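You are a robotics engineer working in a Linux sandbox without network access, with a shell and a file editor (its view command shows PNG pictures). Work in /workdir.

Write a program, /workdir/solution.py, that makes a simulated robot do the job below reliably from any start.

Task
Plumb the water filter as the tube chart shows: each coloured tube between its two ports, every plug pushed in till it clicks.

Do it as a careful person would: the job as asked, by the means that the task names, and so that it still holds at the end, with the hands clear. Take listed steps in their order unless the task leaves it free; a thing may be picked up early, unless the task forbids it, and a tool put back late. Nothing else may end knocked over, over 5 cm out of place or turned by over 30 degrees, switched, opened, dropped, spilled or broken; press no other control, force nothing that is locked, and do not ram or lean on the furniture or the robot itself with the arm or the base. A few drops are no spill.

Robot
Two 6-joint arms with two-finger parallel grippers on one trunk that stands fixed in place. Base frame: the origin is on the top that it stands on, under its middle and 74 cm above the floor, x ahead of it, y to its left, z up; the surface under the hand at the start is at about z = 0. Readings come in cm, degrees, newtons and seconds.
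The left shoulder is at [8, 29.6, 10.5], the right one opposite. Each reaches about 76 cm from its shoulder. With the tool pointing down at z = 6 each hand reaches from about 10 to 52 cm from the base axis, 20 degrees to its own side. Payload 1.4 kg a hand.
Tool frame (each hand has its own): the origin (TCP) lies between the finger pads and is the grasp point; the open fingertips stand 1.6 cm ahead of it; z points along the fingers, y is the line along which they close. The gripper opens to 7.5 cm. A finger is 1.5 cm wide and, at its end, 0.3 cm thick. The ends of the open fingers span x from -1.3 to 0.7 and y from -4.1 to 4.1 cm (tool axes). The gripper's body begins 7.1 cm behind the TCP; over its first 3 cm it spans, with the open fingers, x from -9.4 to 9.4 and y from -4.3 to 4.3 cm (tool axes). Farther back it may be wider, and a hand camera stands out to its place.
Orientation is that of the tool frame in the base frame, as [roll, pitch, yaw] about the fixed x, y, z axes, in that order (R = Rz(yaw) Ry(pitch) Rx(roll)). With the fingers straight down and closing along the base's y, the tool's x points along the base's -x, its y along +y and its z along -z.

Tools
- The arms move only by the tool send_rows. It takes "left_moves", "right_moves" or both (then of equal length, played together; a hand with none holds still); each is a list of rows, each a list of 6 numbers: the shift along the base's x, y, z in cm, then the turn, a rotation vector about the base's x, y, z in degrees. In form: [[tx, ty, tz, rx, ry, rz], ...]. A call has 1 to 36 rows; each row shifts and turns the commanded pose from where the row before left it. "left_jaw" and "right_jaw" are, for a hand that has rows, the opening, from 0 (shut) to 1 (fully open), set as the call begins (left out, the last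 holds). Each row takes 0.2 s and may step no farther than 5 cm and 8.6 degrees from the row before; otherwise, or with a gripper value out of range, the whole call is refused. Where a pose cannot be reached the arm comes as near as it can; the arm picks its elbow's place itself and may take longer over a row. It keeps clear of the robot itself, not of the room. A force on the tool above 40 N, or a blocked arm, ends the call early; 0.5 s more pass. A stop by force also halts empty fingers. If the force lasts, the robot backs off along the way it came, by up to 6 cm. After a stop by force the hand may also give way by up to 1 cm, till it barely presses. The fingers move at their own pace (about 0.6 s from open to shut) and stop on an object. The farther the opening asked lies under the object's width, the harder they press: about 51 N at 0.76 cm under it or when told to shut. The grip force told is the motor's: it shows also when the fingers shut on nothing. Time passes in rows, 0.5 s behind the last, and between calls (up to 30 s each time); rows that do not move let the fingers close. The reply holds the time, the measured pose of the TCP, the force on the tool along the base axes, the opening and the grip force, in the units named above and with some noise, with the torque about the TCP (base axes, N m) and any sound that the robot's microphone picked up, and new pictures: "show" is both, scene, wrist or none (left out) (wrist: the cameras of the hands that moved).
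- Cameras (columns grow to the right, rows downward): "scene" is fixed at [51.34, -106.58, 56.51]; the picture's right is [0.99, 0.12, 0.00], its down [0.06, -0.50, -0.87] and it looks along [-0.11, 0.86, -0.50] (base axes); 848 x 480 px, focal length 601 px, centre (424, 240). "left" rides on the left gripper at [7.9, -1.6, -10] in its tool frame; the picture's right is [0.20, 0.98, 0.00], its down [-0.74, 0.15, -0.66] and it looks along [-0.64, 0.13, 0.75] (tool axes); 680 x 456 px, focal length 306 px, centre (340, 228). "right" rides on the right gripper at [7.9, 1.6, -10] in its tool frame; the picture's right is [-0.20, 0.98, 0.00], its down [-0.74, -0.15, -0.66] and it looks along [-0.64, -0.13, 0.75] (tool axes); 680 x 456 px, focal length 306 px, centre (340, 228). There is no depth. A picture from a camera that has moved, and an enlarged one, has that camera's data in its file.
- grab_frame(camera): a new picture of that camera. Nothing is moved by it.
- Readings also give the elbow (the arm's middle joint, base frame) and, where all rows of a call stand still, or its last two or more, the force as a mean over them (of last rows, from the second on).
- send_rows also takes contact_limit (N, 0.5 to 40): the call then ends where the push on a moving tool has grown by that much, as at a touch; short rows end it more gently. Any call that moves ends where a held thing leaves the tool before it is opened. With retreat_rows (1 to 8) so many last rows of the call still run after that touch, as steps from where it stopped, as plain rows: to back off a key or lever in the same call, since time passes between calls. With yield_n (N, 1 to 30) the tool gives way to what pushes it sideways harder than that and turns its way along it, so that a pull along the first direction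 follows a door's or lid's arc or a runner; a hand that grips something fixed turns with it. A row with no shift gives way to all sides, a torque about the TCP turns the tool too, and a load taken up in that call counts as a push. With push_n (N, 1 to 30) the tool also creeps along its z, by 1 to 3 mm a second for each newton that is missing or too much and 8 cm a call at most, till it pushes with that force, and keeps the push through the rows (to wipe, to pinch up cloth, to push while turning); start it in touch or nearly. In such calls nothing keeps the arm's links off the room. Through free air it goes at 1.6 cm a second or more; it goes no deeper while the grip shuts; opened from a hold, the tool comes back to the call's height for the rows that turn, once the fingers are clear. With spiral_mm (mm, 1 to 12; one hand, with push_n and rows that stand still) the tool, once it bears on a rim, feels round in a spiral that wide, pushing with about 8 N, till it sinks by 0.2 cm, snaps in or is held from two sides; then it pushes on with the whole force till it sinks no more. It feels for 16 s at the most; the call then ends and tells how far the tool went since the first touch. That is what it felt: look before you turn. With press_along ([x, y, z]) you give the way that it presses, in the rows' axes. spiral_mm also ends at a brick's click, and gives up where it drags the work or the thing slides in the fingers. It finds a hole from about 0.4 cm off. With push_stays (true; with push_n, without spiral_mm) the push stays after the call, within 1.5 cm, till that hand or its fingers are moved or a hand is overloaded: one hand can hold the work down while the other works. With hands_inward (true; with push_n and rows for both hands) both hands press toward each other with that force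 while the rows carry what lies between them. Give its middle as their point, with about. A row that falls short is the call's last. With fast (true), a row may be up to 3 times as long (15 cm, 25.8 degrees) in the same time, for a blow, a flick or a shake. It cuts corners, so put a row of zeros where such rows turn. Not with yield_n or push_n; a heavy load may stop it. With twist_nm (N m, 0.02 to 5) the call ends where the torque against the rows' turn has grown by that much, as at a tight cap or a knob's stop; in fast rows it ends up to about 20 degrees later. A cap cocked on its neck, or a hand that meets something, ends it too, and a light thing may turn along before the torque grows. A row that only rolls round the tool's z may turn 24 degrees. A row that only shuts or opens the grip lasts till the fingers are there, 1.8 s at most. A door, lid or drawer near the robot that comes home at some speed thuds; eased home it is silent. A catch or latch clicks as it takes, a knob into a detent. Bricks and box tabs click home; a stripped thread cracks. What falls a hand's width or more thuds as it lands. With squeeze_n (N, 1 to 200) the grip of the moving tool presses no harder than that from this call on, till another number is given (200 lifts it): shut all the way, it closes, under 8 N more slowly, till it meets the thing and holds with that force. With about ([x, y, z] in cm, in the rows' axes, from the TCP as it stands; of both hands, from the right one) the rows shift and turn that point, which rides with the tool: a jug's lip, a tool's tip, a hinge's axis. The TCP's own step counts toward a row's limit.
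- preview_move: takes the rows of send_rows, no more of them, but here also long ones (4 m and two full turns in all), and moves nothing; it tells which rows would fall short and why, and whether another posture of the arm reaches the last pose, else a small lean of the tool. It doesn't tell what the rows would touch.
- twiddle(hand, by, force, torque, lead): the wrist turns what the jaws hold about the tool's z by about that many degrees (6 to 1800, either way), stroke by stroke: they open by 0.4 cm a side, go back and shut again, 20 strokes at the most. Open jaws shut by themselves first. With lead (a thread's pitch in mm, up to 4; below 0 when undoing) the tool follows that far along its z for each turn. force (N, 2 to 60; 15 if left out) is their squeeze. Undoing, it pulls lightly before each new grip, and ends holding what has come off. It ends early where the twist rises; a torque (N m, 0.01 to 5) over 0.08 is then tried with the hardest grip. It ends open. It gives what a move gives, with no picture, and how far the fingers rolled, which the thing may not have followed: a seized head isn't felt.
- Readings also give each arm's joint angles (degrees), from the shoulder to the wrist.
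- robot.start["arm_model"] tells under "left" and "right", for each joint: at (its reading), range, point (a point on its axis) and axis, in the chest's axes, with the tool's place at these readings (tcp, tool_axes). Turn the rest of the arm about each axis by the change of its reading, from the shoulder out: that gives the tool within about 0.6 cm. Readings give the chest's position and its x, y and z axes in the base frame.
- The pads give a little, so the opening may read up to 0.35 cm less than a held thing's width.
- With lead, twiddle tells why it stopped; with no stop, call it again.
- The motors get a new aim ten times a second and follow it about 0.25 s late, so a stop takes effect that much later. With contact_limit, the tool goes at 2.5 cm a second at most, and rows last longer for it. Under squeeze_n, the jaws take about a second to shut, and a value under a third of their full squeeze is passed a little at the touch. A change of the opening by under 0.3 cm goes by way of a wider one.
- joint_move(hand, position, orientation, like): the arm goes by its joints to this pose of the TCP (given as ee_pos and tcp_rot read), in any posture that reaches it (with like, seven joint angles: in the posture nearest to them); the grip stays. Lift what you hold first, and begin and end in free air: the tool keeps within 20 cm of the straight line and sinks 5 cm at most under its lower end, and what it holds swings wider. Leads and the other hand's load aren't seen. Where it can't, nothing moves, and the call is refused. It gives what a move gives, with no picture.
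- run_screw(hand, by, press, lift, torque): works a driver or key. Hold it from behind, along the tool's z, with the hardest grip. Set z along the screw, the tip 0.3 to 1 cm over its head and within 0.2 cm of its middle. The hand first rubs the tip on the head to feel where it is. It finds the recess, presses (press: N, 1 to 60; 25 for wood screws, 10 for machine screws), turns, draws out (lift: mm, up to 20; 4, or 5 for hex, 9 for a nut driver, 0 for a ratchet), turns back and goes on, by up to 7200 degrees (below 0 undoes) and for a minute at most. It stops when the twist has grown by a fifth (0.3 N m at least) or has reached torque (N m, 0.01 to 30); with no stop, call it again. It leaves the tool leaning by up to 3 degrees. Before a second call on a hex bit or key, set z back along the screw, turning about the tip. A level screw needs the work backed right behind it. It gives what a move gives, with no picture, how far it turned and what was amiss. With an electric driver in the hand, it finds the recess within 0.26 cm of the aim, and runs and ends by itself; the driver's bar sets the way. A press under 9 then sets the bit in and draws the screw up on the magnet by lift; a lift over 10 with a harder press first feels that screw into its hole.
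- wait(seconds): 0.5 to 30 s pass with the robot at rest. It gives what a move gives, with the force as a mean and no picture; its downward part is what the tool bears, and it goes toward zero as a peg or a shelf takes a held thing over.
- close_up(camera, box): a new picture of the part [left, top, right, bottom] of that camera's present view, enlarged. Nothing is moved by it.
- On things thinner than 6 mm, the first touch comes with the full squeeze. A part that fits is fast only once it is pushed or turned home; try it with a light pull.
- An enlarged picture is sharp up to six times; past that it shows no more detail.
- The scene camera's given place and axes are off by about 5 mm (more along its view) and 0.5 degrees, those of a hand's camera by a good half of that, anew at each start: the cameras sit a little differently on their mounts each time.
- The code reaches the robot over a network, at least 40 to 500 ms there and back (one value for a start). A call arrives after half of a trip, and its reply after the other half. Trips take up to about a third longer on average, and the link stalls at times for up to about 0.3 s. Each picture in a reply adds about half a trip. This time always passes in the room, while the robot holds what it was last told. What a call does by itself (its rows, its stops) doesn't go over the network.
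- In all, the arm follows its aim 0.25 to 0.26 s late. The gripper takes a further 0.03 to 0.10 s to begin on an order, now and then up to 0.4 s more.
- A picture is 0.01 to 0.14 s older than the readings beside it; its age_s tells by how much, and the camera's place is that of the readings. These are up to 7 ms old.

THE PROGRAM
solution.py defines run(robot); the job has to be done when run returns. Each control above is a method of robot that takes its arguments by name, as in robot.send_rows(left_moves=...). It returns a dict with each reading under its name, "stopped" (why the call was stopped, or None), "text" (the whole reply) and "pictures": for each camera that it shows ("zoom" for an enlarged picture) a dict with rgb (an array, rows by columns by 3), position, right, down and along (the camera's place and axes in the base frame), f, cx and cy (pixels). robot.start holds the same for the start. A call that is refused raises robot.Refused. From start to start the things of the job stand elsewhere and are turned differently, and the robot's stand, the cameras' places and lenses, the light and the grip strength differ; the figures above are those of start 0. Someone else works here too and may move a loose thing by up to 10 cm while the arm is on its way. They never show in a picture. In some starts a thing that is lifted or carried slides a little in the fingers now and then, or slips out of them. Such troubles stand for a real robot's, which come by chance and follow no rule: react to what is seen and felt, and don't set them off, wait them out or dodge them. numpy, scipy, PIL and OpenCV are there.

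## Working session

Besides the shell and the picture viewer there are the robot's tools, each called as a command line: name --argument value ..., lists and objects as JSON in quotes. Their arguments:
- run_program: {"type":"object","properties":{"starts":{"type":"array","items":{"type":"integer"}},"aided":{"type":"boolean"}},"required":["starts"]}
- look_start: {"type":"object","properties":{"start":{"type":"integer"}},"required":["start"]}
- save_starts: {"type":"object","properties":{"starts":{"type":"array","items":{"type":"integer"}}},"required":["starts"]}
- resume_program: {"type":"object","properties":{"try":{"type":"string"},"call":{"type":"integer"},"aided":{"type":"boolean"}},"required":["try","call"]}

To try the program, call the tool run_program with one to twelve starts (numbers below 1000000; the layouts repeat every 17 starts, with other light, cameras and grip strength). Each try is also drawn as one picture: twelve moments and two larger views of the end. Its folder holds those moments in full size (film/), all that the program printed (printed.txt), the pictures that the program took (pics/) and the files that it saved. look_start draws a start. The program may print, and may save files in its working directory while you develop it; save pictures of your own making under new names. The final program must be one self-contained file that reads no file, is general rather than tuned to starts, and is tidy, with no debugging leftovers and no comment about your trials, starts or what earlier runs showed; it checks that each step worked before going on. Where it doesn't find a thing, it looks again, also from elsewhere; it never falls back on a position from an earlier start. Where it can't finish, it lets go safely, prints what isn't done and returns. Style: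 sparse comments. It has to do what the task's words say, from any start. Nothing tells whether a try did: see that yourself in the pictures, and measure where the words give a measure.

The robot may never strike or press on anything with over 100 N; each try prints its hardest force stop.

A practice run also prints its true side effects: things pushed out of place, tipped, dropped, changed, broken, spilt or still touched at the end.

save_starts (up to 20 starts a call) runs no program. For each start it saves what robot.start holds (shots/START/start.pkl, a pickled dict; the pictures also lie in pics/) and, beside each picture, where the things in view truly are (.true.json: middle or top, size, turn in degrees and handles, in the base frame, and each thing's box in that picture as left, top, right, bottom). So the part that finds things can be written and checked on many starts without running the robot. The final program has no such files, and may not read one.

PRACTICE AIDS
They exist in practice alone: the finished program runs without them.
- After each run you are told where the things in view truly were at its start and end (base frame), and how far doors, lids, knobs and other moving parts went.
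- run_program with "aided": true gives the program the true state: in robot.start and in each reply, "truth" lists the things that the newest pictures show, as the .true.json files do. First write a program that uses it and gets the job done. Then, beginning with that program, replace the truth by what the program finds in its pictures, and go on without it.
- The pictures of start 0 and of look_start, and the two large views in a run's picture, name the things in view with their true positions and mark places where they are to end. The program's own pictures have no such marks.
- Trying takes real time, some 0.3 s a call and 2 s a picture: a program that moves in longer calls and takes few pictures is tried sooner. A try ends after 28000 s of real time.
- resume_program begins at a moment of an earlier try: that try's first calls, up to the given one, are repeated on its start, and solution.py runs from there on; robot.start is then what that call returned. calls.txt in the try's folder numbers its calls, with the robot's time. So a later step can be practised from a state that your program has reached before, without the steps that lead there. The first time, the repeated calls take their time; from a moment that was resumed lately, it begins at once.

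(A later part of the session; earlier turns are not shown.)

```bash
cd /workdir; cat parts/p7_job.py
```

```text
SURVEY = np.array([(-10, -15, 92, 85, 130, -95), (25, -15, 92, 85, 135, -100), (45, -5, 85, 85, 130, -95),
                   (0, -25, 105, 84, 90, 0), (-50, -15, 92, 85, 45, 100), (-20, -15, 92, 85, 50, 95),
                   (15, -15, 92, 85, 45, 100)], float)
POKES = np.stack(grid(*[np.arange(-0.7, 0.71, 0.07)] * 2), 1)  # places ahead of and beside a hole as seen


class Tube:
    def __init__(self, colour, ports):
        self.colour, self.ports, self.seated = colour, ports, []
        self.length = 16.0
        self.place = None
        self.away = self.rests = None  # once a plug is seated: the other's bearing from it, and where that may be
        self.plan, self.side = None, 1
        self.misses = self.turns = self.stands = 0


class Job:
    def __init__(self, robot):
        self.arm = Arm(robot)
        self.room, self.cal = self.arm.room, self.arm.cal
        self.white, self.tubes = None, []
        self.held = None  # the plug's middle and axis in the tool's axes, and the side of the other plug
        self.taken = None  # the tool's pose when it closed

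    def port(self, index):
        return apply(self.cal.board, PORT_XYZ[index])

    def shots(self, tube, views):
        return [(view, tint(view, tube.colour, self.white)) for view in views]

    def survey(self):
        """Parks the left arm, and finds the filter, the chart and the tubes."""
        arm, views, chart = self.arm, [], None
        left, right = arm.posture('left'), arm.posture()
        arm.follow([left, np.r_[left[0], -15, 110, 80, 90, 0], PARKED], 'left')
        arm.follow([right, np.r_[right[0], -20, 100, 82, 90, 0]], gap=0)
        for swing in (0, 12, -12):
            for q in SURVEY + [swing, 0, 0, 0, 0, 0]:
                if arm.follow([arm.posture(), q]):
                    raise Setback('the arm was stopped while looking round')
                views.append(arm.look())
            if calibrate(self.cal, views):
                self.white = plate_colour(views, self.cal.board)
                chart = read_chart(views, self.cal.board, self.white)
            if chart:
                break
        else:
            raise Setback('the filter and its chart could not be made out')
        self.room.chart = chart[0]
        self.tubes = [Tube(*item) for item in chart[1].items()]
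        views = [table_view(view, self.room) for view in views]
        for tube in self.tubes:
            shots = self.shots(tube, views)
            plugs = lying_plugs(shots, self.cal.board[:3, 3], 54)
            if plugs:
                self.note_lying(tube, plugs, tube_trace(shots, plugs))
                reach = norm(self.room.tubes[tube.colour][:, :3] - plugs[0][0]).max()
                tube.length = reach - 0.7 if 9 < reach < 20 else tube.length
        self.room.span_table()
        self.tubes = plumbing_order(self.room, self.tubes)

    def note_lying(self, tube, plugs, trace=()):
        tube.place = np.mean([plug[0] for plug in plugs], 0)
        parts = [plug_rod(*plug[:2]) for plug in plugs]
        if len(trace):
            parts.append(np.c_[trace, trace, np.full(len(trace), 0.5)])
        else:
            parts += [rods([middle, middle - tube.length * axis], 0.5) for middle, axis, _ in plugs]
        self.room.tubes[tube.colour] = np.concatenate(parts)

    def look_at(self, points, slopes, distances, *more):
        arm = self.arm
        arm.travel(vantage(self.room, arm.posture(), arm.gap, np.atleast_2d(points), slopes, distances, *more))
        view = arm.look()
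        self.follow_filter(view)
        return view

    def follow_filter(self, view):
        """Keeps up with the filter, should it have been moved; tells whether this view shows where it is."""
        empty, board = np.setdiff1d(np.arange(len(PORTS)), list(self.room.plugged)).astype(int), self.cal.board
        ports, eye = self.port(empty), view.camera[:3, 3]
        due = (view.sees(ports[:, None] + np.c_[RING, np.zeros(8)]).all(1) & (angle(eye - ports, UP) < 55)).sum()
        if due < 2:
            return False
        for reach in (0.5, 1.7, None):
            guess = board if reach else (find_board(view, board) or [None])[0]
            moved, agree = (None, 0) if guess is None else match_board(view, guess, empty, reach or 0.5)
            if agree >= max(2, due / 2) or (reach == 0.5 and agree >= due / 3):
                break
        else:
            return False
        change = moved @ inverse(board)
        if norm(apply(change, ports) - ports).min() > 0.3 and agree > 1:
            self.cal.board = moved
            for tube in self.tubes:
                tube.plan = None if norm(moved[:3, 3] - board[:3, 3]) > 1.5 else tube.plan
                if tube.seated:
                    parts, tube.rests = self.room.tubes[tube.colour], apply(change, tube.rests)
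                    parts[:, :6] = apply(change, parts[:, :6].reshape(-1, 3)).reshape(-1, 6)
        return True

    def search_spots(self, tube):
        x, y = grid(np.arange(-10, 80, 18.), np.arange(-80, 40, 18.))
        spots = np.stack([x, y, np.full_like(x, 2)], 1)
        spots = spots[(self.room.overhang(spots) < 8) & (self.room.firm_distance(spots) > 0)]
        if tube.place is None:
            return spots
        return np.r_[[tube.place], spots[np.argsort(norm(spots - tube.place))]]

    def find_free(self, tube):
        """The plugs of a tube that is in no port: where it was last, or else anywhere on the table."""
        for k, spot in enumerate(self.search_spots(tube)):
            try:
                view = self.look_at(spot, (0., 15, 30), (30, 36) if k else (22, 26, 30))
                shots = self.shots(tube, [table_view(view, self.room)])
                plugs = lying_plugs(shots, spot, 20)
                if plugs and (k or len(plugs) < 2 or norm(plugs[0][0] - spot) > 7):
                    spot = plugs[0][0]
                    view = self.look_at(spot, (0., 15, 30), (22, 26, 30))
                    shots = self.shots(tube, [table_view(view, self.room)])
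                    plugs = lying_plugs(shots, spot, 16)
                if plugs and tube.misses < 2:
                    self.note_lying(tube, plugs, tube_trace(shots, plugs))
                    return plugs
                if plugs or self.room.firm_distance(spot, False) < 8:
                    plugs = self.find_raised(tube, [plugs[0][0] if plugs else spot * [1, 1, 0] + 4 * UP], 14, [view])
                if plugs:
                    self.note_lying(tube, plugs)
                    return plugs
            except Setback:
                continue
        raise Setback('it is nowhere to be seen')

    def find_raised(self, tube, spots, reach, views=()):
        """The loose plugs near these spots, in any pose, from two views or more."""
        views, spots = [filter_view(view, self.room) for view in views], np.array(spots)
        centre, near = spots.mean(0), reach < 10
        for sure in (None, 0.58, 0.5, 0.44)[len(views):]:
            eyes = [view.camera[:3, 3] for view in views]
            view = self.look_at(np.r_[spots + 0.8 * UP, spots - 0.8 * UP], (30., 40, 52) if near else (15., 30, 45),
                                (20, 24, 29) if near else (26, 31, 36), eyes, [tube.colour], near)
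            views.append(filter_view(view, self.room))
            if sure:
                plugs = raised_plugs(self.shots(tube, views), self.room, centre, reach, self.seat_of(tube) if tube.seated else None)
                if plugs and plugs[0][2] > sure - 0.1 * (tube.colour == 'black'):
                    return plugs
                spots = np.array([plug[0] for plug in plugs]) if plugs else spots
        return []

    def confirm(self, tube, plug, closing, lies):
        """Takes a last look at a plug from near by; gives its middle and axis."""
        view, (middle, axis) = self.arm.look(), plug[:2]
        steep = angle(view.camera[:3, 3] - middle, -axis) > 40
        frame = np.stack([axis, closing, np.cross(axis, closing)], 1)
        spread = [0.35 if steep else 0.05, 0.35, 0, 0, 0, 4] if lies else [0.03, 0.15, 0.15, 0, 0, 0]
        *seen, match = fit_plug(self.shots(tube, [view]), middle, axis, spread, frame, pull=0.005)
        if match[0] < 0.28 and tube.misses % 2 == 0:
            raise Setback('its plug is not where it was')
        return seen if lies and match[0] > 0.35 else (middle, axis)

    def close_on(self, T, middle, axis, side, behind=0):
        """Shuts the fingers on a plug, or on the tube this far behind it."""
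        arm = self.arm
        arm.settle(T, apply(inverse(T), middle - behind * axis), 3)
        if not 0.3 < arm.grip(0.15 * bool(behind)) < 1.6:
            raise Setback('the fingers missed its plug')
        slipped = arm.gap < 1.1 and not behind
        self.held, self.taken = (*grip_of(arm.tool, middle + 1.7 * axis * (slipped and arm.gap < 0.8), axis), side), arm.tool
        if slipped:
            raise Setback('the fingers closed behind its plug')

    def take(self, tube, plug, theta, spin, skew, others):
        """Takes a plug of a free tube from above."""
        aimed, wide = turn(skew * UP) @ plug[1], OPEN + abs(skew) / 40
        closing, T = spun(aimed, theta, spin), grasps(plug[0], aimed, theta, spin)
        roomy = self.room.distance(plug[0] + np.array([[-0.6], [0.6]]) * wide * closing, [tube.colour]).min() > 0.8
        gap, shift = finger_room(plug, closing, others, wide if roomy and abs(closing[2]) < 0.2 else wide - OPEN + NARROW)
        self.arm.travel(self.cal.reading(shifted(T, shift + 5 * UP)), gap)
        middle, axis = self.confirm(tube, plug, spun(plug[1], theta, spin), lies_flat(plug))
        aimed = turn(skew * UP) @ axis
        T = shifted(grasps(middle, aimed, theta, spin), shift - 0.5 * abs(closing[2]) * lies_flat(plug) * UP)
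        self.arm.slide(drawn_back(T, aimed, -1.6 * np.sign(theta), 0))
        self.close_on(T, middle, aimed, np.sign((others[0][0] - middle) @ closing))

    def take_hanging(self, tube, plug, theta, spin, behind=0):
        T = drawn_back(grasps(plug[0] - behind * plug[1], plug[1], theta, spin), plug[1], -0.5 * bool(behind), 0)
        way = way_out(self.room, T, plug[1], AJAR)[::-1]
        self.arm.travel(self.cal.reading(way[0]), AJAR)
        self.confirm(tube, plug, T[:3, 1], False)
        self.arm.slide(*way[1:], T, contact_limit=14)
        self.close_on(T, *plug[:2], 0, behind)

    def load(self, tube):
        """The points that a carried tube fills, for poses of the tool."""
        middle, axis, side = self.held

        def points(tool):
            return densify(hanging_line(apply(tool, middle), tool[:, :3, :3] @ axis, side * tool[:, :3, 1], tube.length))

        return points

    def still_holds(self, least=1.05):
        if not least < self.arm.gap < 1.6:
            raise Setback('it slipped from the fingers')

    def lift(self, tube):
        """Lifts the hand straight up, as far as it reaches."""
        poses = shifted(self.arm.tool, np.arange(max(LIFT + 1.8 - self.arm.tool[2, 3], 1))[:, None] * UP)
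        self.arm.slide(poses[max(np.flatnonzero(joint_room(self.cal.reading(poses)) > 2), default=0)], step=2)
        self.room.tubes.pop(tube.colour, None)
        self.still_holds(0.3)

    def lay_down(self, tube, T):
        arm = self.arm
        arm.travel(self.cal.reading(shifted(T, LIFT * UP)), load=self.load(tube))
        self.still_holds(0.3)
        arm.slide(shifted(T, 0.6 * UP))
        arm.settle(T, tries=2)
        middle, axis, side = self.held
        middle, axis = apply(T, middle), unit(T[:3, :3] @ axis * [1, 1, 0])
        self.note_lying(tube, [(middle + k * side * U_WIDTH * T[:3, 1], axis, 1) for k in (0, 1)])
        arm.grip(2.6)
        self.held = None
        arm.slide(shifted(T, 6 * UP), step=2)

    def places(self, tube, start, anyhow):
        """Where a tube may be laid to be picked at the slant, or (with anyhow) else from straight above."""
        places = [places_to_lay(self.room, tube.colour, tube.length, tube.side, start, theta) for theta in (SLANT, PLUMB)[:1 + anyhow]]
        return [np.concatenate(values) for values in zip(*places)]

    def first_plug(self, tube):
        """Takes a plug of a free tube to its port, or else lays the tube so that this can be done."""
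        plugs = self.find_free(tube)
        tube.plan = tube.plan or first_ports(self.room, tube.colour, tube.ports, tube.length)
        if not tube.plan:
            raise Setback('its ports are out of reach')
        tube.side = max(tube.plan, key=tube.plan.get)
        options, top = pick_options(self.room, tube.colour, plugs), tube.plan[tube.side][0]
        for rating, side, plug, theta, spin, skew, others in options:
            if theta == SLANT and abs(spin) < 10 and rating > -0.3 and tube.plan.get(side, (-9,))[0] > top - 0.3 - 0.15 * tube.turns:
                self.take(tube, plug, theta, spin, skew, others)
                self.lift(tube)
                _, port, bearing = tube.plan[side]
                self.arm.travel(self.cal.reading(self.over(self.port(port), bearing, *FIRST)), load=self.load(tube))
                self.seat(tube, port, bearing, FIRST)
                return
        places = self.places(tube, tube.place, tube.turns % 2 == 0)
        option = turning_pick(self.room, tube.colour, options, places)
        if option is None:
            raise Setback('it lies out of reach')
        self.take(tube, *option[2:])
        self.lift(tube)
        self.put_back(tube, places)
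        tube.turns += 1

    def put_back(self, tube, places):
        rating, T = lay_way(self.room, tube.colour, self.held, places)
        if rating < -5:
            raise Setback('there is no place to lay it')
        self.lay_down(tube, T)

    def second_plug(self, tube):
        arm, room = self.arm, self.room
        plugs = self.find_raised(tube, tube.rests, 7) or self.find_raised(tube, [self.seat_of(tube)], 24)
        if not plugs:
            raise Setback('its second plug is not to be seen')
        plug, seat, port = plugs[0], self.seat_of(tube), np.setdiff1d(tube.ports, tube.seated)[0]
        tube.rests = plug[0][None]
        room.tubes[tube.colour] = arch_rods(seat, *plug[:2], tube.length)
        ends = end_ease(room, self.port(port), tube.colour)
        rating, theta, spin, bearing = second_grasp(room, tube.colour, seat, plug, tube.length, ends)
        if plug[0][2] < LOW and rating + tube.stands < detour_rating(room, tube.colour, seat, room.across(tube.away), tube.length, ends):
            self.raise_plug(tube, plug)
        elif rating > -5:
            self.take_hanging(tube, plug, theta, spin)
            arm.slide(shifted(arm.tool, lift_of(plug)), self.over(self.port(port), bearing, *SECOND))
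            self.seat(tube, port, bearing, SECOND)
        else:
            raise Setback('its second plug is out of reach')

    def raise_plug(self, tube, plug):
        """Takes the tube above a plug that hangs too low, and stands the plug higher."""
        behind, anywhere = max(ON_CREST - plug[0][2], 2.4), dict.fromkeys(np.arange(-45, -24, 5.), 0 * BEARINGS)
        rating, theta, spin, _ = second_grasp(self.room, tube.colour, self.seat_of(tube), (plug[0] - behind * plug[1], plug[1]),
                                              tube.length, anywhere)
        tube.stands += 1
        if rating < -5:
            raise Setback('it hangs out of reach')
        self.take_hanging(tube, plug, theta, spin, behind)
        self.stand(tube)

    def stand(self, tube):
        """Leaves a second plug beside the first, on a cartridge if one is near."""
        arm, seat, away = self.arm, self.seat_of(tube), self.room.across(tube.away)
        crest, low = crest_place(self.room, seat, away), rest_places(self.room, seat, away)[-1]
        tube.rests = np.array([low if crest is None else crest, low])
        place = low * [1, 1, 0] + LOW * UP if crest is None else crest - 0.2 * UP
        T = shifted(self.taken, place - apply(self.taken, self.held[0]))
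        plug = place, T[:3, :3] @ self.held[1]
        arm.slide(shifted(arm.tool, lift_of([apply(arm.tool, self.held[0])])), shifted(T, lift_of(plug)), T)
        arm.settle(T, self.tip(), 2)
        arm.grip(AJAR)
        self.held = None
        self.room.tubes[tube.colour] = arch_rods(seat, *plug, tube.length)
        arm.slide(*way_out(self.room, arm.tool, plug[1], arm.gap))

    def seat_of(self, tube):
        return self.port(tube.seated[0]) + PLUG_FRONT * UP

    def tip(self):
        return self.held[0] + PLUG_TIP * self.held[1]

    def over(self, hole, bearing, height, back=0.0):
        """The tool's pose with the held plug upright and its tip this high over a hole."""
        T = holding((self.tip(), self.held[1]), hole + height * UP, -UP, self.room.across(bearing))
        return drawn_back(T, -UP, back, 0)

    def depth(self):
        return PORT_TOP - apply(self.arm.tool, self.tip())[2]

    def sight_hole(self, tube, port):
        """Where the port's hole is seen from just behind it; the tube may hide it from one side."""
        arm, start, before = self.arm, self.arm.tool, self.port(port)
        for aside in (0, 1.8, -1.8):
            if aside:
                arm.slide(shifted(start, aside * start[:3, 1] + 0.5 * UP))
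            view = arm.look()
            pixels = locate_ports(view, before[None], 0.6)[1]
            if len(pixels):
                return view.on_level(pixels[0], PORT_TOP)
            if self.follow_filter(view) and norm(self.port(port) - before) > 0.5:
                break
        if not tube.misses or norm(self.port(port) - before) > 1.5:
            raise Setback('its port is not where it was')
        return self.port(port)

    def measure_grip(self, tube):
        self.still_holds()
        view = self.arm.close_up(apply(self.arm.tool, self.held[0]), 2.4)
        grip, match = held_plug(view, self.cal.tool(view.q), self.held)
        if match < max(1.15 - 0.12 * tube.misses, 0.8):
            raise Setback('its plug sits badly in the fingers')
        self.held = (*grip, self.held[2])

    def seat(self, tube, port, bearing, hover):
        """Feels the held plug into a port, pushes it home and lets go."""
        arm, room = self.arm, self.room
        odds = (1 + ((POKES[:, 0] + 0.05) / 0.22) ** 2 + (POKES[:, 1] / 0.18) ** 2) ** -1.7
        for _ in range(3):
            hole = self.sight_hole(tube, port)
            self.measure_grip(tube)
            rated = port_ease(room, hole, self.held, tube.colour, hover, -1) - (wrap(BEARINGS - bearing) / 18) ** 2
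            if rated.max() < -3:
                raise Setback('its plug is too far askew in the fingers')
            bearing = BEARINGS[rated.argmax()]
            arm.slide(self.over(hole, bearing, hover[0]))
            found = self.find_hole(hole, bearing, odds)
            if found is not None and self.push_home(found, bearing):
                break
            arm.slide(self.over(hole, bearing, hover[0]), self.over(hole, bearing, *hover))
        else:
            raise Setback('its plug did not go in')
        arm.grip(AJAR)
        tube.seated.append(port)
        seat, tube.away = self.seat_of(tube), bearing + 180 * (self.held[2] < 0)
        tube.rests = rest_places(room, seat, room.across(tube.away)) if len(tube.seated) < 2 else hole[None] + PLUG_FRONT * UP
        tube.misses, self.held = 0, None
        room.tubes[tube.colour] = arch_rods(seat, tube.rests[0], leaning(seat, tube.rests[0]), tube.length)
        way = way_out(room, arm.tool, -UP, arm.gap)
        room.plugged.add(port)
        arm.slide(*way)

    def find_hole(self, hole, bearing, odds):
        """Pokes round where a hole should be till the stem sinks in; gives the place, or None.

        The odds of each place of POKES fall as it is tried.
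        """
        arm, tip = self.arm, self.tip()
        axes = self.room.across(bearing + np.array([90, 0]))
        spots, catch = hole + POKES @ axes, np.exp(-(norm(POKES[:, None] - POKES) / 0.2) ** 2)
        aim, arm.clicks, rim = spots[(catch @ odds).argmax()], 0, 9
        arm.slide(self.over(aim, bearing, 0.7))
        for _ in range(7):
            above, below = self.over(aim, bearing, 0.5), self.over(aim, bearing, -0.45)
            arm.settle(above, tip, 2)
            arm.press(tip, (shifted(above, (arm.tool[2, 3] - above[2, 3]) * UP), 0, 0), (below, 0, 3), (below, 0, 1), (below, 8, 2))
            depth = self.depth()
            rim = min(rim, depth)
            if norm(arm.force[:2]) > 7.5:
                raise Setback('the hand bears on something beside the port')
            if depth > 2 and not arm.clicks:
                break
            if depth > min(0.7, rim + 0.5) or arm.clicks:
                return aim
            self.still_holds()
            odds *= 1 - 0.9 * np.exp(-(norm((spots - apply(arm.tool, tip) - 0.12 * axes[0])[:, :2]) / 0.19) ** 4)
            aim = spots[(catch @ odds).argmax()]
            arm.press(tip, (shifted(above, 0.3 * UP), 0, 3), (self.over(aim, bearing, 0.7), 0, 2))
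        return None

    def push_home(self, hole, bearing):
        """Pushes a plug whose stem is in its hole till it clicks; tells whether it then stands a light pull."""
        arm, seated = self.arm, self.over(hole, bearing, -STEM)
        for force in (21, 26, 30):
            if not arm.clicks:
                arm.press(self.tip(), (seated, force, 4))
        pushed = max(self.depth(), STEM + 0.3)
        for force in (6, 10, 14):
            arm.press(self.tip(), (seated, -force, 5))
            risen = pushed - self.depth()
            if risen > 1.5 or arm.force[2] < -3:
                break
        arm.press(self.tip(), (seated, 0, 2))
        self.still_holds()
        return risen < 1.5 and arm.clicks > 0

    def let_go(self, tube):
        """Puts down what the hand holds and gets the hand clear."""
        arm = self.arm
        try:
            if self.held is not None and arm.gap > 0.3:
                if tube.seated:
                    self.stand(tube)
                else:
                    self.lift(tube)
                    self.put_back(tube, self.places(tube, arm.tool[:3, 3], True))
                return
        except Setback:
            pass
        if self.held is not None and not tube.seated:
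            if arm.gap > 0.3:
                arm.sink()
            tube.place = arm.tool[:3, 3] * [1, 1, 0] + PLUG_RADIUS * UP
        self.held = None
        arm.grip(3.0)
        arm.back_off()

    def step(self, tube):
        try:
            self.second_plug(tube) if tube.seated else self.first_plug(tube)
        except Setback as setback:
            print(f'{tube.colour} tube: {setback}')
            tube.misses += 1
            self.room.mishaps.append(self.arm.tool)
            self.let_go(tube)
            tube.plan = None
            if tube.misses % 2 == 0 or 'port' in str(setback):
                self.inspect()

    def inspect(self):
        """Looks over the filter, and takes ports that are empty off the list of those done."""
        for y in (10, -10):
            try:
                view = self.look_at(apply(self.cal.board, [0, y, PORT_TOP + 1]), (0., 15, 30, 45), (30, 36, 42), (), COLOURS, True)
            except Setback:
                continue
            empty = set(locate_ports(view, self.port(np.arange(len(PORTS))), 0.3)[0])
            self.room.plugged -= empty
            for tube in self.tubes:
                if set(tube.seated) & empty:
                    print(f'{tube.colour} tube: a plug has come out')
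                    tube.place, tube.seated = self.seat_of(tube), [port for port in tube.seated if port not in empty]
                    if tube.seated:
                        tube.away = azimuth(PORT_XYZ[sum(tube.ports) - tube.seated[0]] - PORT_XYZ[tube.seated[0]])
                        tube.rests = rest_places(self.room, self.seat_of(tube), self.room.across(tube.away))

    def plumb(self):
        for _ in range(2):
            for tube in self.tubes:
                tube.misses, steps = 0, 0
                while len(tube.seated) < 2 and tube.misses < 6 and steps < 14:
                    self.step(tube)
                    steps += 1
            self.inspect()
            if all(len(tube.seated) == 2 for tube in self.tubes):
                return


def run(robot):
    job = Job(robot)
    try:
        job.survey()
        job.plumb()
    except (Setback, robot.Refused) as setback:
        print(f'Stopped: {setback}')
    for tube in job.tubes:
        missing = [PORT_NAMES[port] for port in tube.ports if port not in tube.seated]
        if missing:
            print(f'Not done: the {tube.colour} tube is not plugged into {" and ".join(missing)}')
    if job.tubes and all(len(tube.seated) == 2 for tube in job.tubes):
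        print('All tubes are plugged in.')
```

```bash
cd /workdir; cat parts/p5_sight.py
```

```text
# Hue and its tolerance, least saturation, and the chroma from which on a colour counts a little and fully
HUES = {'red': (3, 20, 0.25, 0.2, 0.6), 'orange': (25, 18, 0.45, 0.27, 0.65), 'yellow': (51, 22, 0.2, 0.18, 0.7),
        'green': (130, 55, 0.1, 0.05, 0.32), 'blue': (224, 22, 0.25, 0.1, 0.5)}
COLOURS = [*HUES, 'black']
RING = heading(np.arange(0, 360, 45.))[:, :2]
BALL = unit(np.stack(grid(*[[-1, -0.4, 0.4, 1]] * 3), 1))


def ramp(value, low, high):
    return np.clip((value - low) / (high - low), 0, 1)


def plate_colour(views, board):
    rim = [(x, y, 0.5) for x in np.linspace(-12, 12, 13) for y in (-20, 20)]
    rim = apply(board, rim + [(x, y, 0.5) for x in (-12.1, 12.1) for y in np.linspace(-20, 20, 13)])
    seen = np.concatenate([view.sample(view.pixels(), view.project(rim)[None])[0] for view in views])
    seen = seen[np.isfinite(seen).all(1)]
    return np.median(seen[seen.sum(1) >= np.median(seen.sum(1))], 0)


def tint(view, colour, white):
    """The view's picture in four layers: how much each pixel looks like a colour, and its balanced rgb."""
    rgb = cv2.GaussianBlur(view.rgb.astype(np.float32), (0, 0), np.clip(view.f / 700, 0.6, 2)) / np.float32(white)
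    hue, saturation, value = cv2.split(cv2.cvtColor(rgb, cv2.COLOR_RGB2HSV))
    if colour == 'black':
        like = np.clip(1.15 - np.hypot(saturation / 0.42, np.maximum(value - 0.4, 0) / 0.45), 0, 1)
    else:
        middle, tolerance, pale, weak, full = HUES[colour]
        like = (ramp(abs(wrap(hue - middle)), tolerance, 0.4 * tolerance) * ramp(saturation, pale, pale + 0.18)
                * ramp(saturation * value, weak, full))
    layers = np.dstack([like, rgb]).astype(np.float32)
    layers[view.hidden > 0] = np.nan
    return layers


def plug_outline(eye, middle, axis):
    """Points on the outlines of plugs as seen from an eye, their outward normals and their weights."""
    toward = eye - middle
    height = (toward * axis).sum(-1, keepdims=True)
    radial = toward - height * axis
    far = norm(radial)[:, None]
    u, v = unit(radial)[:, None], np.cross(axis, unit(radial))[:, None]
    graze = np.arccos(PLUG_RADIUS / np.maximum(far, PLUG_RADIUS))
    side_on = far / norm(toward)[:, None]
    flank = np.tile(np.r_[np.linspace(-0.95, 0.95, 5), -1.72], (len(middle), 2))
    arc = np.linspace(-0.85, 0.85, 8)
    facing, behind = graze * arc, np.pi + (np.pi - graze) * arc
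    phi = np.c_[graze * np.repeat([-1, 1], 6), np.where(height > PLUG_FRONT, behind, facing),
                np.where(height < -PLUG_FRONT, behind, facing)]
    along = np.c_[flank, np.full_like(facing, PLUG_FRONT), np.full_like(facing, -PLUG_FRONT - 0.03)]
    radius = np.where(along < -1.5, 0.46, PLUG_RADIUS)
    out = np.cos(phi)[..., None] * u + np.sin(phi)[..., None] * v
    points = middle[:, None] + along[..., None] * axis[:, None] + radius[..., None] * out
    tangent = np.cross(axis[:, None], out)
    tangent[:, :12] = axis[:, None]
    normal = unit(np.cross(tangent, points - eye))
    normal *= np.sign((normal * (points - middle[:, None])).sum(-1, keepdims=True))
    weight = np.ones_like(phi)
    weight[:, :12] = np.where(flank < -1.5, ramp(side_on, 0.72, 0.85), side_on)
    weight[:, 20:] = 1 - ramp(side_on, 0.25, 0.5) * np.maximum(abs(np.sin(phi[:, 20:])) < 0.7, ramp(side_on, 0.6, 0.8))
    return points, normal, weight


def plug_match(shots, middle, axis, blur):
    """How well plugs at these poses fit each of the tinted views (about 1 at best)."""
    scores = []
    for view, layers in shots:
        eye = view.camera[:3, 3]
        points, normal, weight = plug_outline(eye, middle, axis)
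        pixel = norm(middle.mean(0) - eye) / view.f
        edge = 0
        for depth in (max(blur, 1.6 * pixel), max(0.4 * blur, 0.8 * pixel)):
            inner, outer = (view.sample_at(layers, points + k * depth * normal) for k in (-1, 1))
            step = np.minimum(abs(inner - outer)[..., 1:].max(-1) / 0.25, 1)
            edge = edge + np.nan_to_num(0.35 * (inner - outer)[..., 0] + 0.15 * step * (0.3 + 0.7 * inner[..., 0]), nan=0.1)
        spine = middle[:, None] + np.array([-3.2, -2.6, -2.0, -1.0, 0, 0.8, 1.9, 2.35])[:, None] * axis[:, None]
        seen = view.sample_at(layers, spine)
        like, stem = np.nan_to_num(seen[..., 0], nan=0.4), seen[:, 6:, 1:]
        grey = np.nan_to_num(ramp(np.ptp(stem, axis=2), 0.16, 0.06) * ramp(stem.mean(2), 0.4, 0.6), nan=0.3)
        side_on = ramp(norm(np.cross(unit(eye - middle), axis)), 0.3, 0.6)
        scores.append(0.7 * (edge * weight).sum(1) / weight.sum(1) + 0.1 * like[:, 3:6].mean(1)
                      + 0.12 * side_on * (like[:, :3].mean(1) + (grey - like[:, 6:]).mean(1)))
    return np.array(scores)


def fit_plug(shots, middle, axis, spread, frame=np.eye(3), pull=0.0):
    """The best plug near a guess, within a spread of shifts and turns in a frame; and its match in each view."""
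    rng = np.random.default_rng(1)
    mean, cover = np.zeros(6), np.eye(6)

    def placed(v):
        return middle + (v * spread)[:, :3] @ frame.T, turn((v * spread)[:, 3:] @ frame.T) @ axis

    for blur in (0.35, 0.25, 0.2, 0.15, 0.12, 0.1, 0.08, 0.07, 0.06):
        v = rng.multivariate_normal(mean, cover, 200)
        elite = v[np.argsort(pull * (v * v).sum(1) - plug_match(shots, *placed(v), blur).mean(0))[:22]]
        mean, cover = elite.mean(0), 0.15 * cover + 1.2 * (elite - mean).T @ (elite - mean) / len(elite)
    middle, axis = placed(mean[None])
    return middle[0], axis[0], plug_match(shots, middle, axis, 0.25)[:, 0]


def sharp_edges(view):
    """Two layers with the cosine and sine of twice the direction of each sharp edge, strong or faint."""
    size = view.f / 1480
    light = np.log(view.rgb.astype(np.float32) + 25)
    light = 3 * light - 2 * light.mean(2, keepdims=True)
    light = cv2.GaussianBlur(light, (0, 0), 1.2 * size) - cv2.GaussianBlur(light, (0, 0), 4 * size)
    slope = (cv2.Sobel(light, -1, 1, 0) + 1j * cv2.Sobel(light, -1, 0, 1)) * size / 8
    energy = (abs(slope) ** 2).sum(2)
    edges = (slope ** 2).sum(2) / (cv2.GaussianBlur(energy, (0, 0), 3 * size) + 0.3 * energy + 1e-4)
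    return np.dstack([edges.real, edges.imag]).astype(np.float32)


def rim_pattern(view, middle, axis, closing):
    """Pixels on the rims of plugs seen from behind between the fingers, and the edges to be expected there."""
    along, radius = np.repeat([[PLUG_REAR, PLUG_REAR, -1.19, 1.09], [0.42, 0.48, 0.745, 0.745]], 36, 1)
    phi = np.radians(np.arange(144) * 10.)[:, None]
    across = unit(np.cross(axis, closing))[:, None]
    out = np.cos(phi) * across + np.sin(phi) * np.cross(axis[:, None], across)
    points = middle[:, None] + along[:, None] * axis[:, None] + radius[:, None] * out
    bore, neck, shoulder, front = np.split((unit(view.camera[:3, 3] - points) * out).sum(-1), 4, 1)
    weight = np.c_[0.7 + 0 * bore, 1 + 0 * neck, ramp(shoulder, 0.015, -0.015) + 0.4 * ramp(shoulder, 0.02, 0.06),
                   ramp(front, -0.015, 0.015)] * (abs(np.sin(phi[:, 0])) * radius < 0.63) / 36
    uv = view.project(points)
    x, y = unit(view.project(points + 0.01 * np.cross(axis[:, None], out)) - uv).transpose(2, 0, 1)
    return uv, weight[..., None] * np.stack([y * y - x * x, -2 * x * y], -1)


def held_plug(view, tool, grip):
    """How a plug sits in the fingers (middle and axis in the tool's axes), and how well that matches."""
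    R, pivot = tool[:3, :3], grip[0] - 1.2 * grip[1]
    ways = np.array([np.cross([0, 1, 0], grip[1]), [0, 1, 0], unit(pivot - apply(inverse(tool), view.camera[:3, 3]))])
    scale = view.project(apply(tool, pivot + ways[:2])) - view.project(apply(tool, pivot))
    edges, best = sharp_edges(view), np.zeros(5)

    def placed(v):
        axis = turn(v[:, 3:] @ ways[1::-1]) @ grip[1]
        return pivot + v[:, :3] @ ways + 1.2 * axis, axis

    for size, counts in ((1, (18, 9, 1, 14, 0)), (0.4, (3, 3, 2, 3, 3)), (0.2, (2, 2, 2, 2, 2))):
        steps = [size * step * np.arange(-n, n + 1) for step, n in zip((0.033, 0.033, 0.5, 1.5, 1.5), counts)]
        shifts, poses = np.stack(grid(*steps[:2], 0, 0, 0), 1), best + np.stack(grid(0, 0, *steps[2:]), 1)
        middle, axis = placed(poses)
        blurred = cv2.GaussianBlur(edges, (0, 0), (0.6 + 1.4 * size) * view.f / 1480)
        match = np.array([np.einsum('spk,pk->s', view.sample(blurred, uv + (shifts[:, :2] @ scale)[:, None], 0), pattern)
                          for uv, pattern in zip(*rim_pattern(view, apply(tool, middle), axis @ R.T, R[:, 1]))])
        tried = (poses[:, None] + shifts).reshape(-1, 5)
        k = (match.ravel() - 0.02 * ((tried / [0.3, 0.15, 0.6, 8, 2]) ** 2).sum(1)).argmax()
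        best = tried[k]
    return tuple(part[0] for part in placed(best[None])), match.ravel()[k]


def likeness_at(shots, points):
    """Each view's likeness at the points (rows, columns, 3); nan where it doesn't see them."""
    return np.array([view.sample_at(layers[..., 0], points) for view, layers in shots])


def average(values, axis=0):
    return np.nansum(values, axis) / (np.isfinite(values).sum(axis) + 0.1)


def plug_spots(shots, points, count, combine):
    """Those of the points (rows, columns, 3) where the colour is as thick as a plug and no thicker."""
    points = points[combine(likeness_at(shots, points)) > 0.35]
    points = points[::1 + len(points) // 30000]
    if not len(points):
        return []
    thick = []
    for view, layers in shots:
        uv, scale = view.project(points), view.f / norm(points - view.camera[:3, 3])[:, None, None]
        core, around = (view.sample(layers[..., 0], uv[:, None] + r * scale * RING) for r in (0.55, 1.5))
        thick.append(np.sort(core, 1)[:, :4].mean(1) + 0 * core.sum(1) - np.sort(np.nan_to_num(around, nan=0.4), 1)[:, :5].mean(1))
    thick, spots = combine(np.array(thick) + 0 * likeness_at(shots, points[None])[:, 0]), []
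    while len(spots) < count and thick.max() > 0.12:
        spots.append(points[thick.argmax()])
        thick[norm(points - spots[-1]) < 1.2] = 0
    return spots


def distinct(found, least):
    plugs = []
    for middle, axis, score in sorted(found, key=lambda plug: -plug[2]):
        if score > least and all(1.3 < norm(middle - other[0]) < 20 and score > 0.7 * other[2] for other in plugs):
            plugs.append((middle, axis, score))
    return plugs[:2]


def table_grid(centre, reach, step, height):
    x, y = np.meshgrid(*[np.arange(-reach, reach, step)] * 2, indexing='ij')
    return np.stack([x + centre[0], y + centre[1], np.full_like(x, height)], -1)


def lying_plugs(shots, centre, reach, least=0.45):
    """The one or two plugs that lie on the table, as (middle, axis, match)."""
    found = []
    for spot in plug_spots(shots, table_grid(centre, reach, 0.3, PLUG_RADIUS), 6, average):
        near = sorted((s for s in shots if s[0].sees(spot)), key=lambda s: norm(s[0].camera[:3, 3] - spot))[:3]
        if near:
            yaw, along = grid(np.arange(0, 360, 12.), [-0.7, 0, 0.7])
            middles = spot + along[:, None] * heading(yaw)
            k = plug_match(near, middles, heading(yaw), 0.35).mean(0).argmax()
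            middle, axis, match = fit_plug(near, middles[k], heading(yaw[k]), [0.3, 0.3, 0, 0, 0, 8])
            found.append((middle, axis, match.mean()))
    return distinct(found, least)


def leaning(seat, middle):
    """The axis of a half plugged tube's free plug, which leans toward the seated one."""
    return unit(-UP - (0.2 if middle[2] < LOW else 0.11) * unit((middle - seat) * [1, 1, 0]))


def raised_plugs(shots, room, centre, reach, seat=None):
    """The loose plugs near a point, in any pose, that two views or more show; their tube may be in a seat."""
    space = np.concatenate([table_grid(centre, reach, 0.35, z) for z in np.arange(0.75, 10.5, 0.35)])
    found, rng, hanging = [], np.random.default_rng(2), seat is not None

    def fits(middles, axes):
        inside = room.firm_distance(middles[:, None] + np.array([-1, 0.8, 2.2])[:, None] * axes[:, None]) - [0.4, 0.4, -0.2]
        return np.minimum(inside.min(1), 0) + 0.1 * hanging * (-axes[:, 2] - 1) - 0.3 * np.maximum(middles[:, 2] - 9.5, 0)

    def fitted(spot, axes, play):
        middles = spot + rng.uniform(-1.2, 1.2, (len(axes), 1)) * axes
        k = (plug_match(shots, middles, axes, 0.35).mean(0) + 0.5 * fits(middles, axes)).argmax()
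        middle, axis, match = fit_plug(shots, middles[k], axes[k], [0.3, 0.3, 0.3, play, play, play])
        return middle, axis, np.sort(match)[-2:][0] + 0.5 * fits(middle[None], axis[None])[0]

    for spot in plug_spots(shots, space, 6, lambda v: np.sort(np.nan_to_num(v, nan=0.3), 0)[-2:][0]):
        free = fitted(spot, unit(rng.normal(size=(900, 3)) - hanging * UP), 8)
        usual = fitted(spot, np.tile(leaning(seat, spot), (40, 1)), 0) if hanging else free
        found.append(usual if usual[2] > free[2] - 0.15 else free)
    return distinct(found, 0.33)


def tube_trace(shots, plugs):
    """Points, a centimetre or so apart, on the lying tube that starts at these plugs."""
    points = table_grid(plugs[0][0], 22, 0.25, TUBE_RADIUS + 0.1)
    like = average(likeness_at(shots, points)).astype(np.float32)
    ridge = like - cv2.morphologyEx(like, cv2.MORPH_OPEN, np.ones((11, 11))) > 0.3
    parts = ndimage.label(ndimage.binary_dilation(ridge, iterations=2))[0]
    own = parts[np.min([norm(points - middle + 2 * axis) for middle, axis, _ in plugs], 0) < 1]
    points = points[ridge & np.isin(parts, own[own > 0])]
    return points[np.unique(np.round(points / 1.2), axis=0, return_index=True)[1]]


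def chart_points(u, w):
    lean = np.radians(CHART_LEAN)
    return np.stack([w * np.sin(lean), u, 0.2 + w * np.cos(lean)], -1)


def read_chart(views, board, white):
    """The chart's pose and the two ports that it gives each colour; or None."""
    dots = chart_points(0.78 * PORT_XYZ[:, 1], 0.69 * PORT_XYZ[:, 0] + 18.06)
    patch = chart_points(*(0.4 * np.r_[[[0, 0]], RING[::2]]).T) - chart_points(*np.zeros(2))
    spots = (dots[:, None] + patch).reshape(-1, 3)
    views = [view for view in views if apply(inverse(board), view.camera[:3, 3])[0] < 15]
    shots = [[(view, tint(view, colour, white)[..., :1].copy()) for view in views] for colour in COLOURS]

    def colours(places):
        points = apply(board @ pose(turn(places[:, 2:] * UP), places * [1, 1, 0]), spots)
        seen = np.array([average(likeness_at(s, points)) for s in shots])
        return seen.reshape(len(COLOURS), len(places), 12, -1).mean(3)

    def score(places):
        like = colours(places)
        return like.max(0).mean(1) + np.sort(like, 2)[..., -2:].mean((0, 2))

    places = np.stack(grid(np.arange(12, 28, 0.8), np.arange(-15, 15, 0.8), np.arange(-15, 16, 3.)), 1)
    for size in (1, 0.4):
        places = places[in_parts(score, places).argmax()] + size * np.stack(grid(*[np.linspace(-1, 1, 7)] * 3), 1) * [0.6, 0.6, 2]
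    best = places[score(places).argmax()]
    like = colours(best[None])[:, 0]
    ports = {colour: np.flatnonzero(like.argmax(0) == k) for k, colour in enumerate(COLOURS)}
    if like.max(0).min() < 0.3 or any(len(pair) != 2 for pair in ports.values()):
        return None
    return board @ flat_pose(*best), ports


def filter_view(view, room):
    """A copy of a view that knows what the filter covers, with the plugs that are in place hidden."""
    view, eye = copy.copy(view), view.camera[:3, 3]
    view.hidden, view.depth = view.hidden.copy(), np.full(view.hidden.shape, 999, np.float32)
    balls = np.concatenate([np.c_[np.linspace(row[:3], row[3:6], 12), np.full(12, row[6] - 0.1)] for row in room.filter_rods()])
    for ball in balls[np.argsort(-norm(balls[:, :3] - eye))]:
        if (ball[:3] - eye) @ view.camera[:3, 2] > 2 * ball[3]:
            hull = cv2.convexHull(view.project(ball[:3] + ball[3] * BALL).astype(np.int32))
            cv2.fillConvexPoly(view.depth, hull, float(norm(ball[:3] - eye)))
    for k in room.plugged:
        seat = apply(room.cal.board, PORT_XYZ[k])
        view.hide(np.r_[seat + 0.5 * UP + 0.95 * BALL, seat + 2.4 * UP + 0.9 * BALL])
    return view


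def table_view(view, room):
    """A copy of a view with the filter, the chart and the robot hidden."""
    view = copy.copy(view)
    view.hidden = view.hidden.copy()
    view.hide(apply(room.cal.board, np.stack(grid([-12.5, 12.5], [-20.5, 20.5], [0, 0.5]), 1)))
    for row in np.concatenate([room.filter_rods(), room.robot]):
        view.hide(np.maximum(np.r_[row[:3] + row[6] * BALL, row[3:6] + row[6] * BALL], [-99, -99, 0]))
    if room.chart is not None:
        face = chart_points(*grid([-CHART_HALF, CHART_HALF], np.linspace(0, CHART_HEIGHT, 9)))
        view.hide(apply(room.chart, face), 2)
    return view
```

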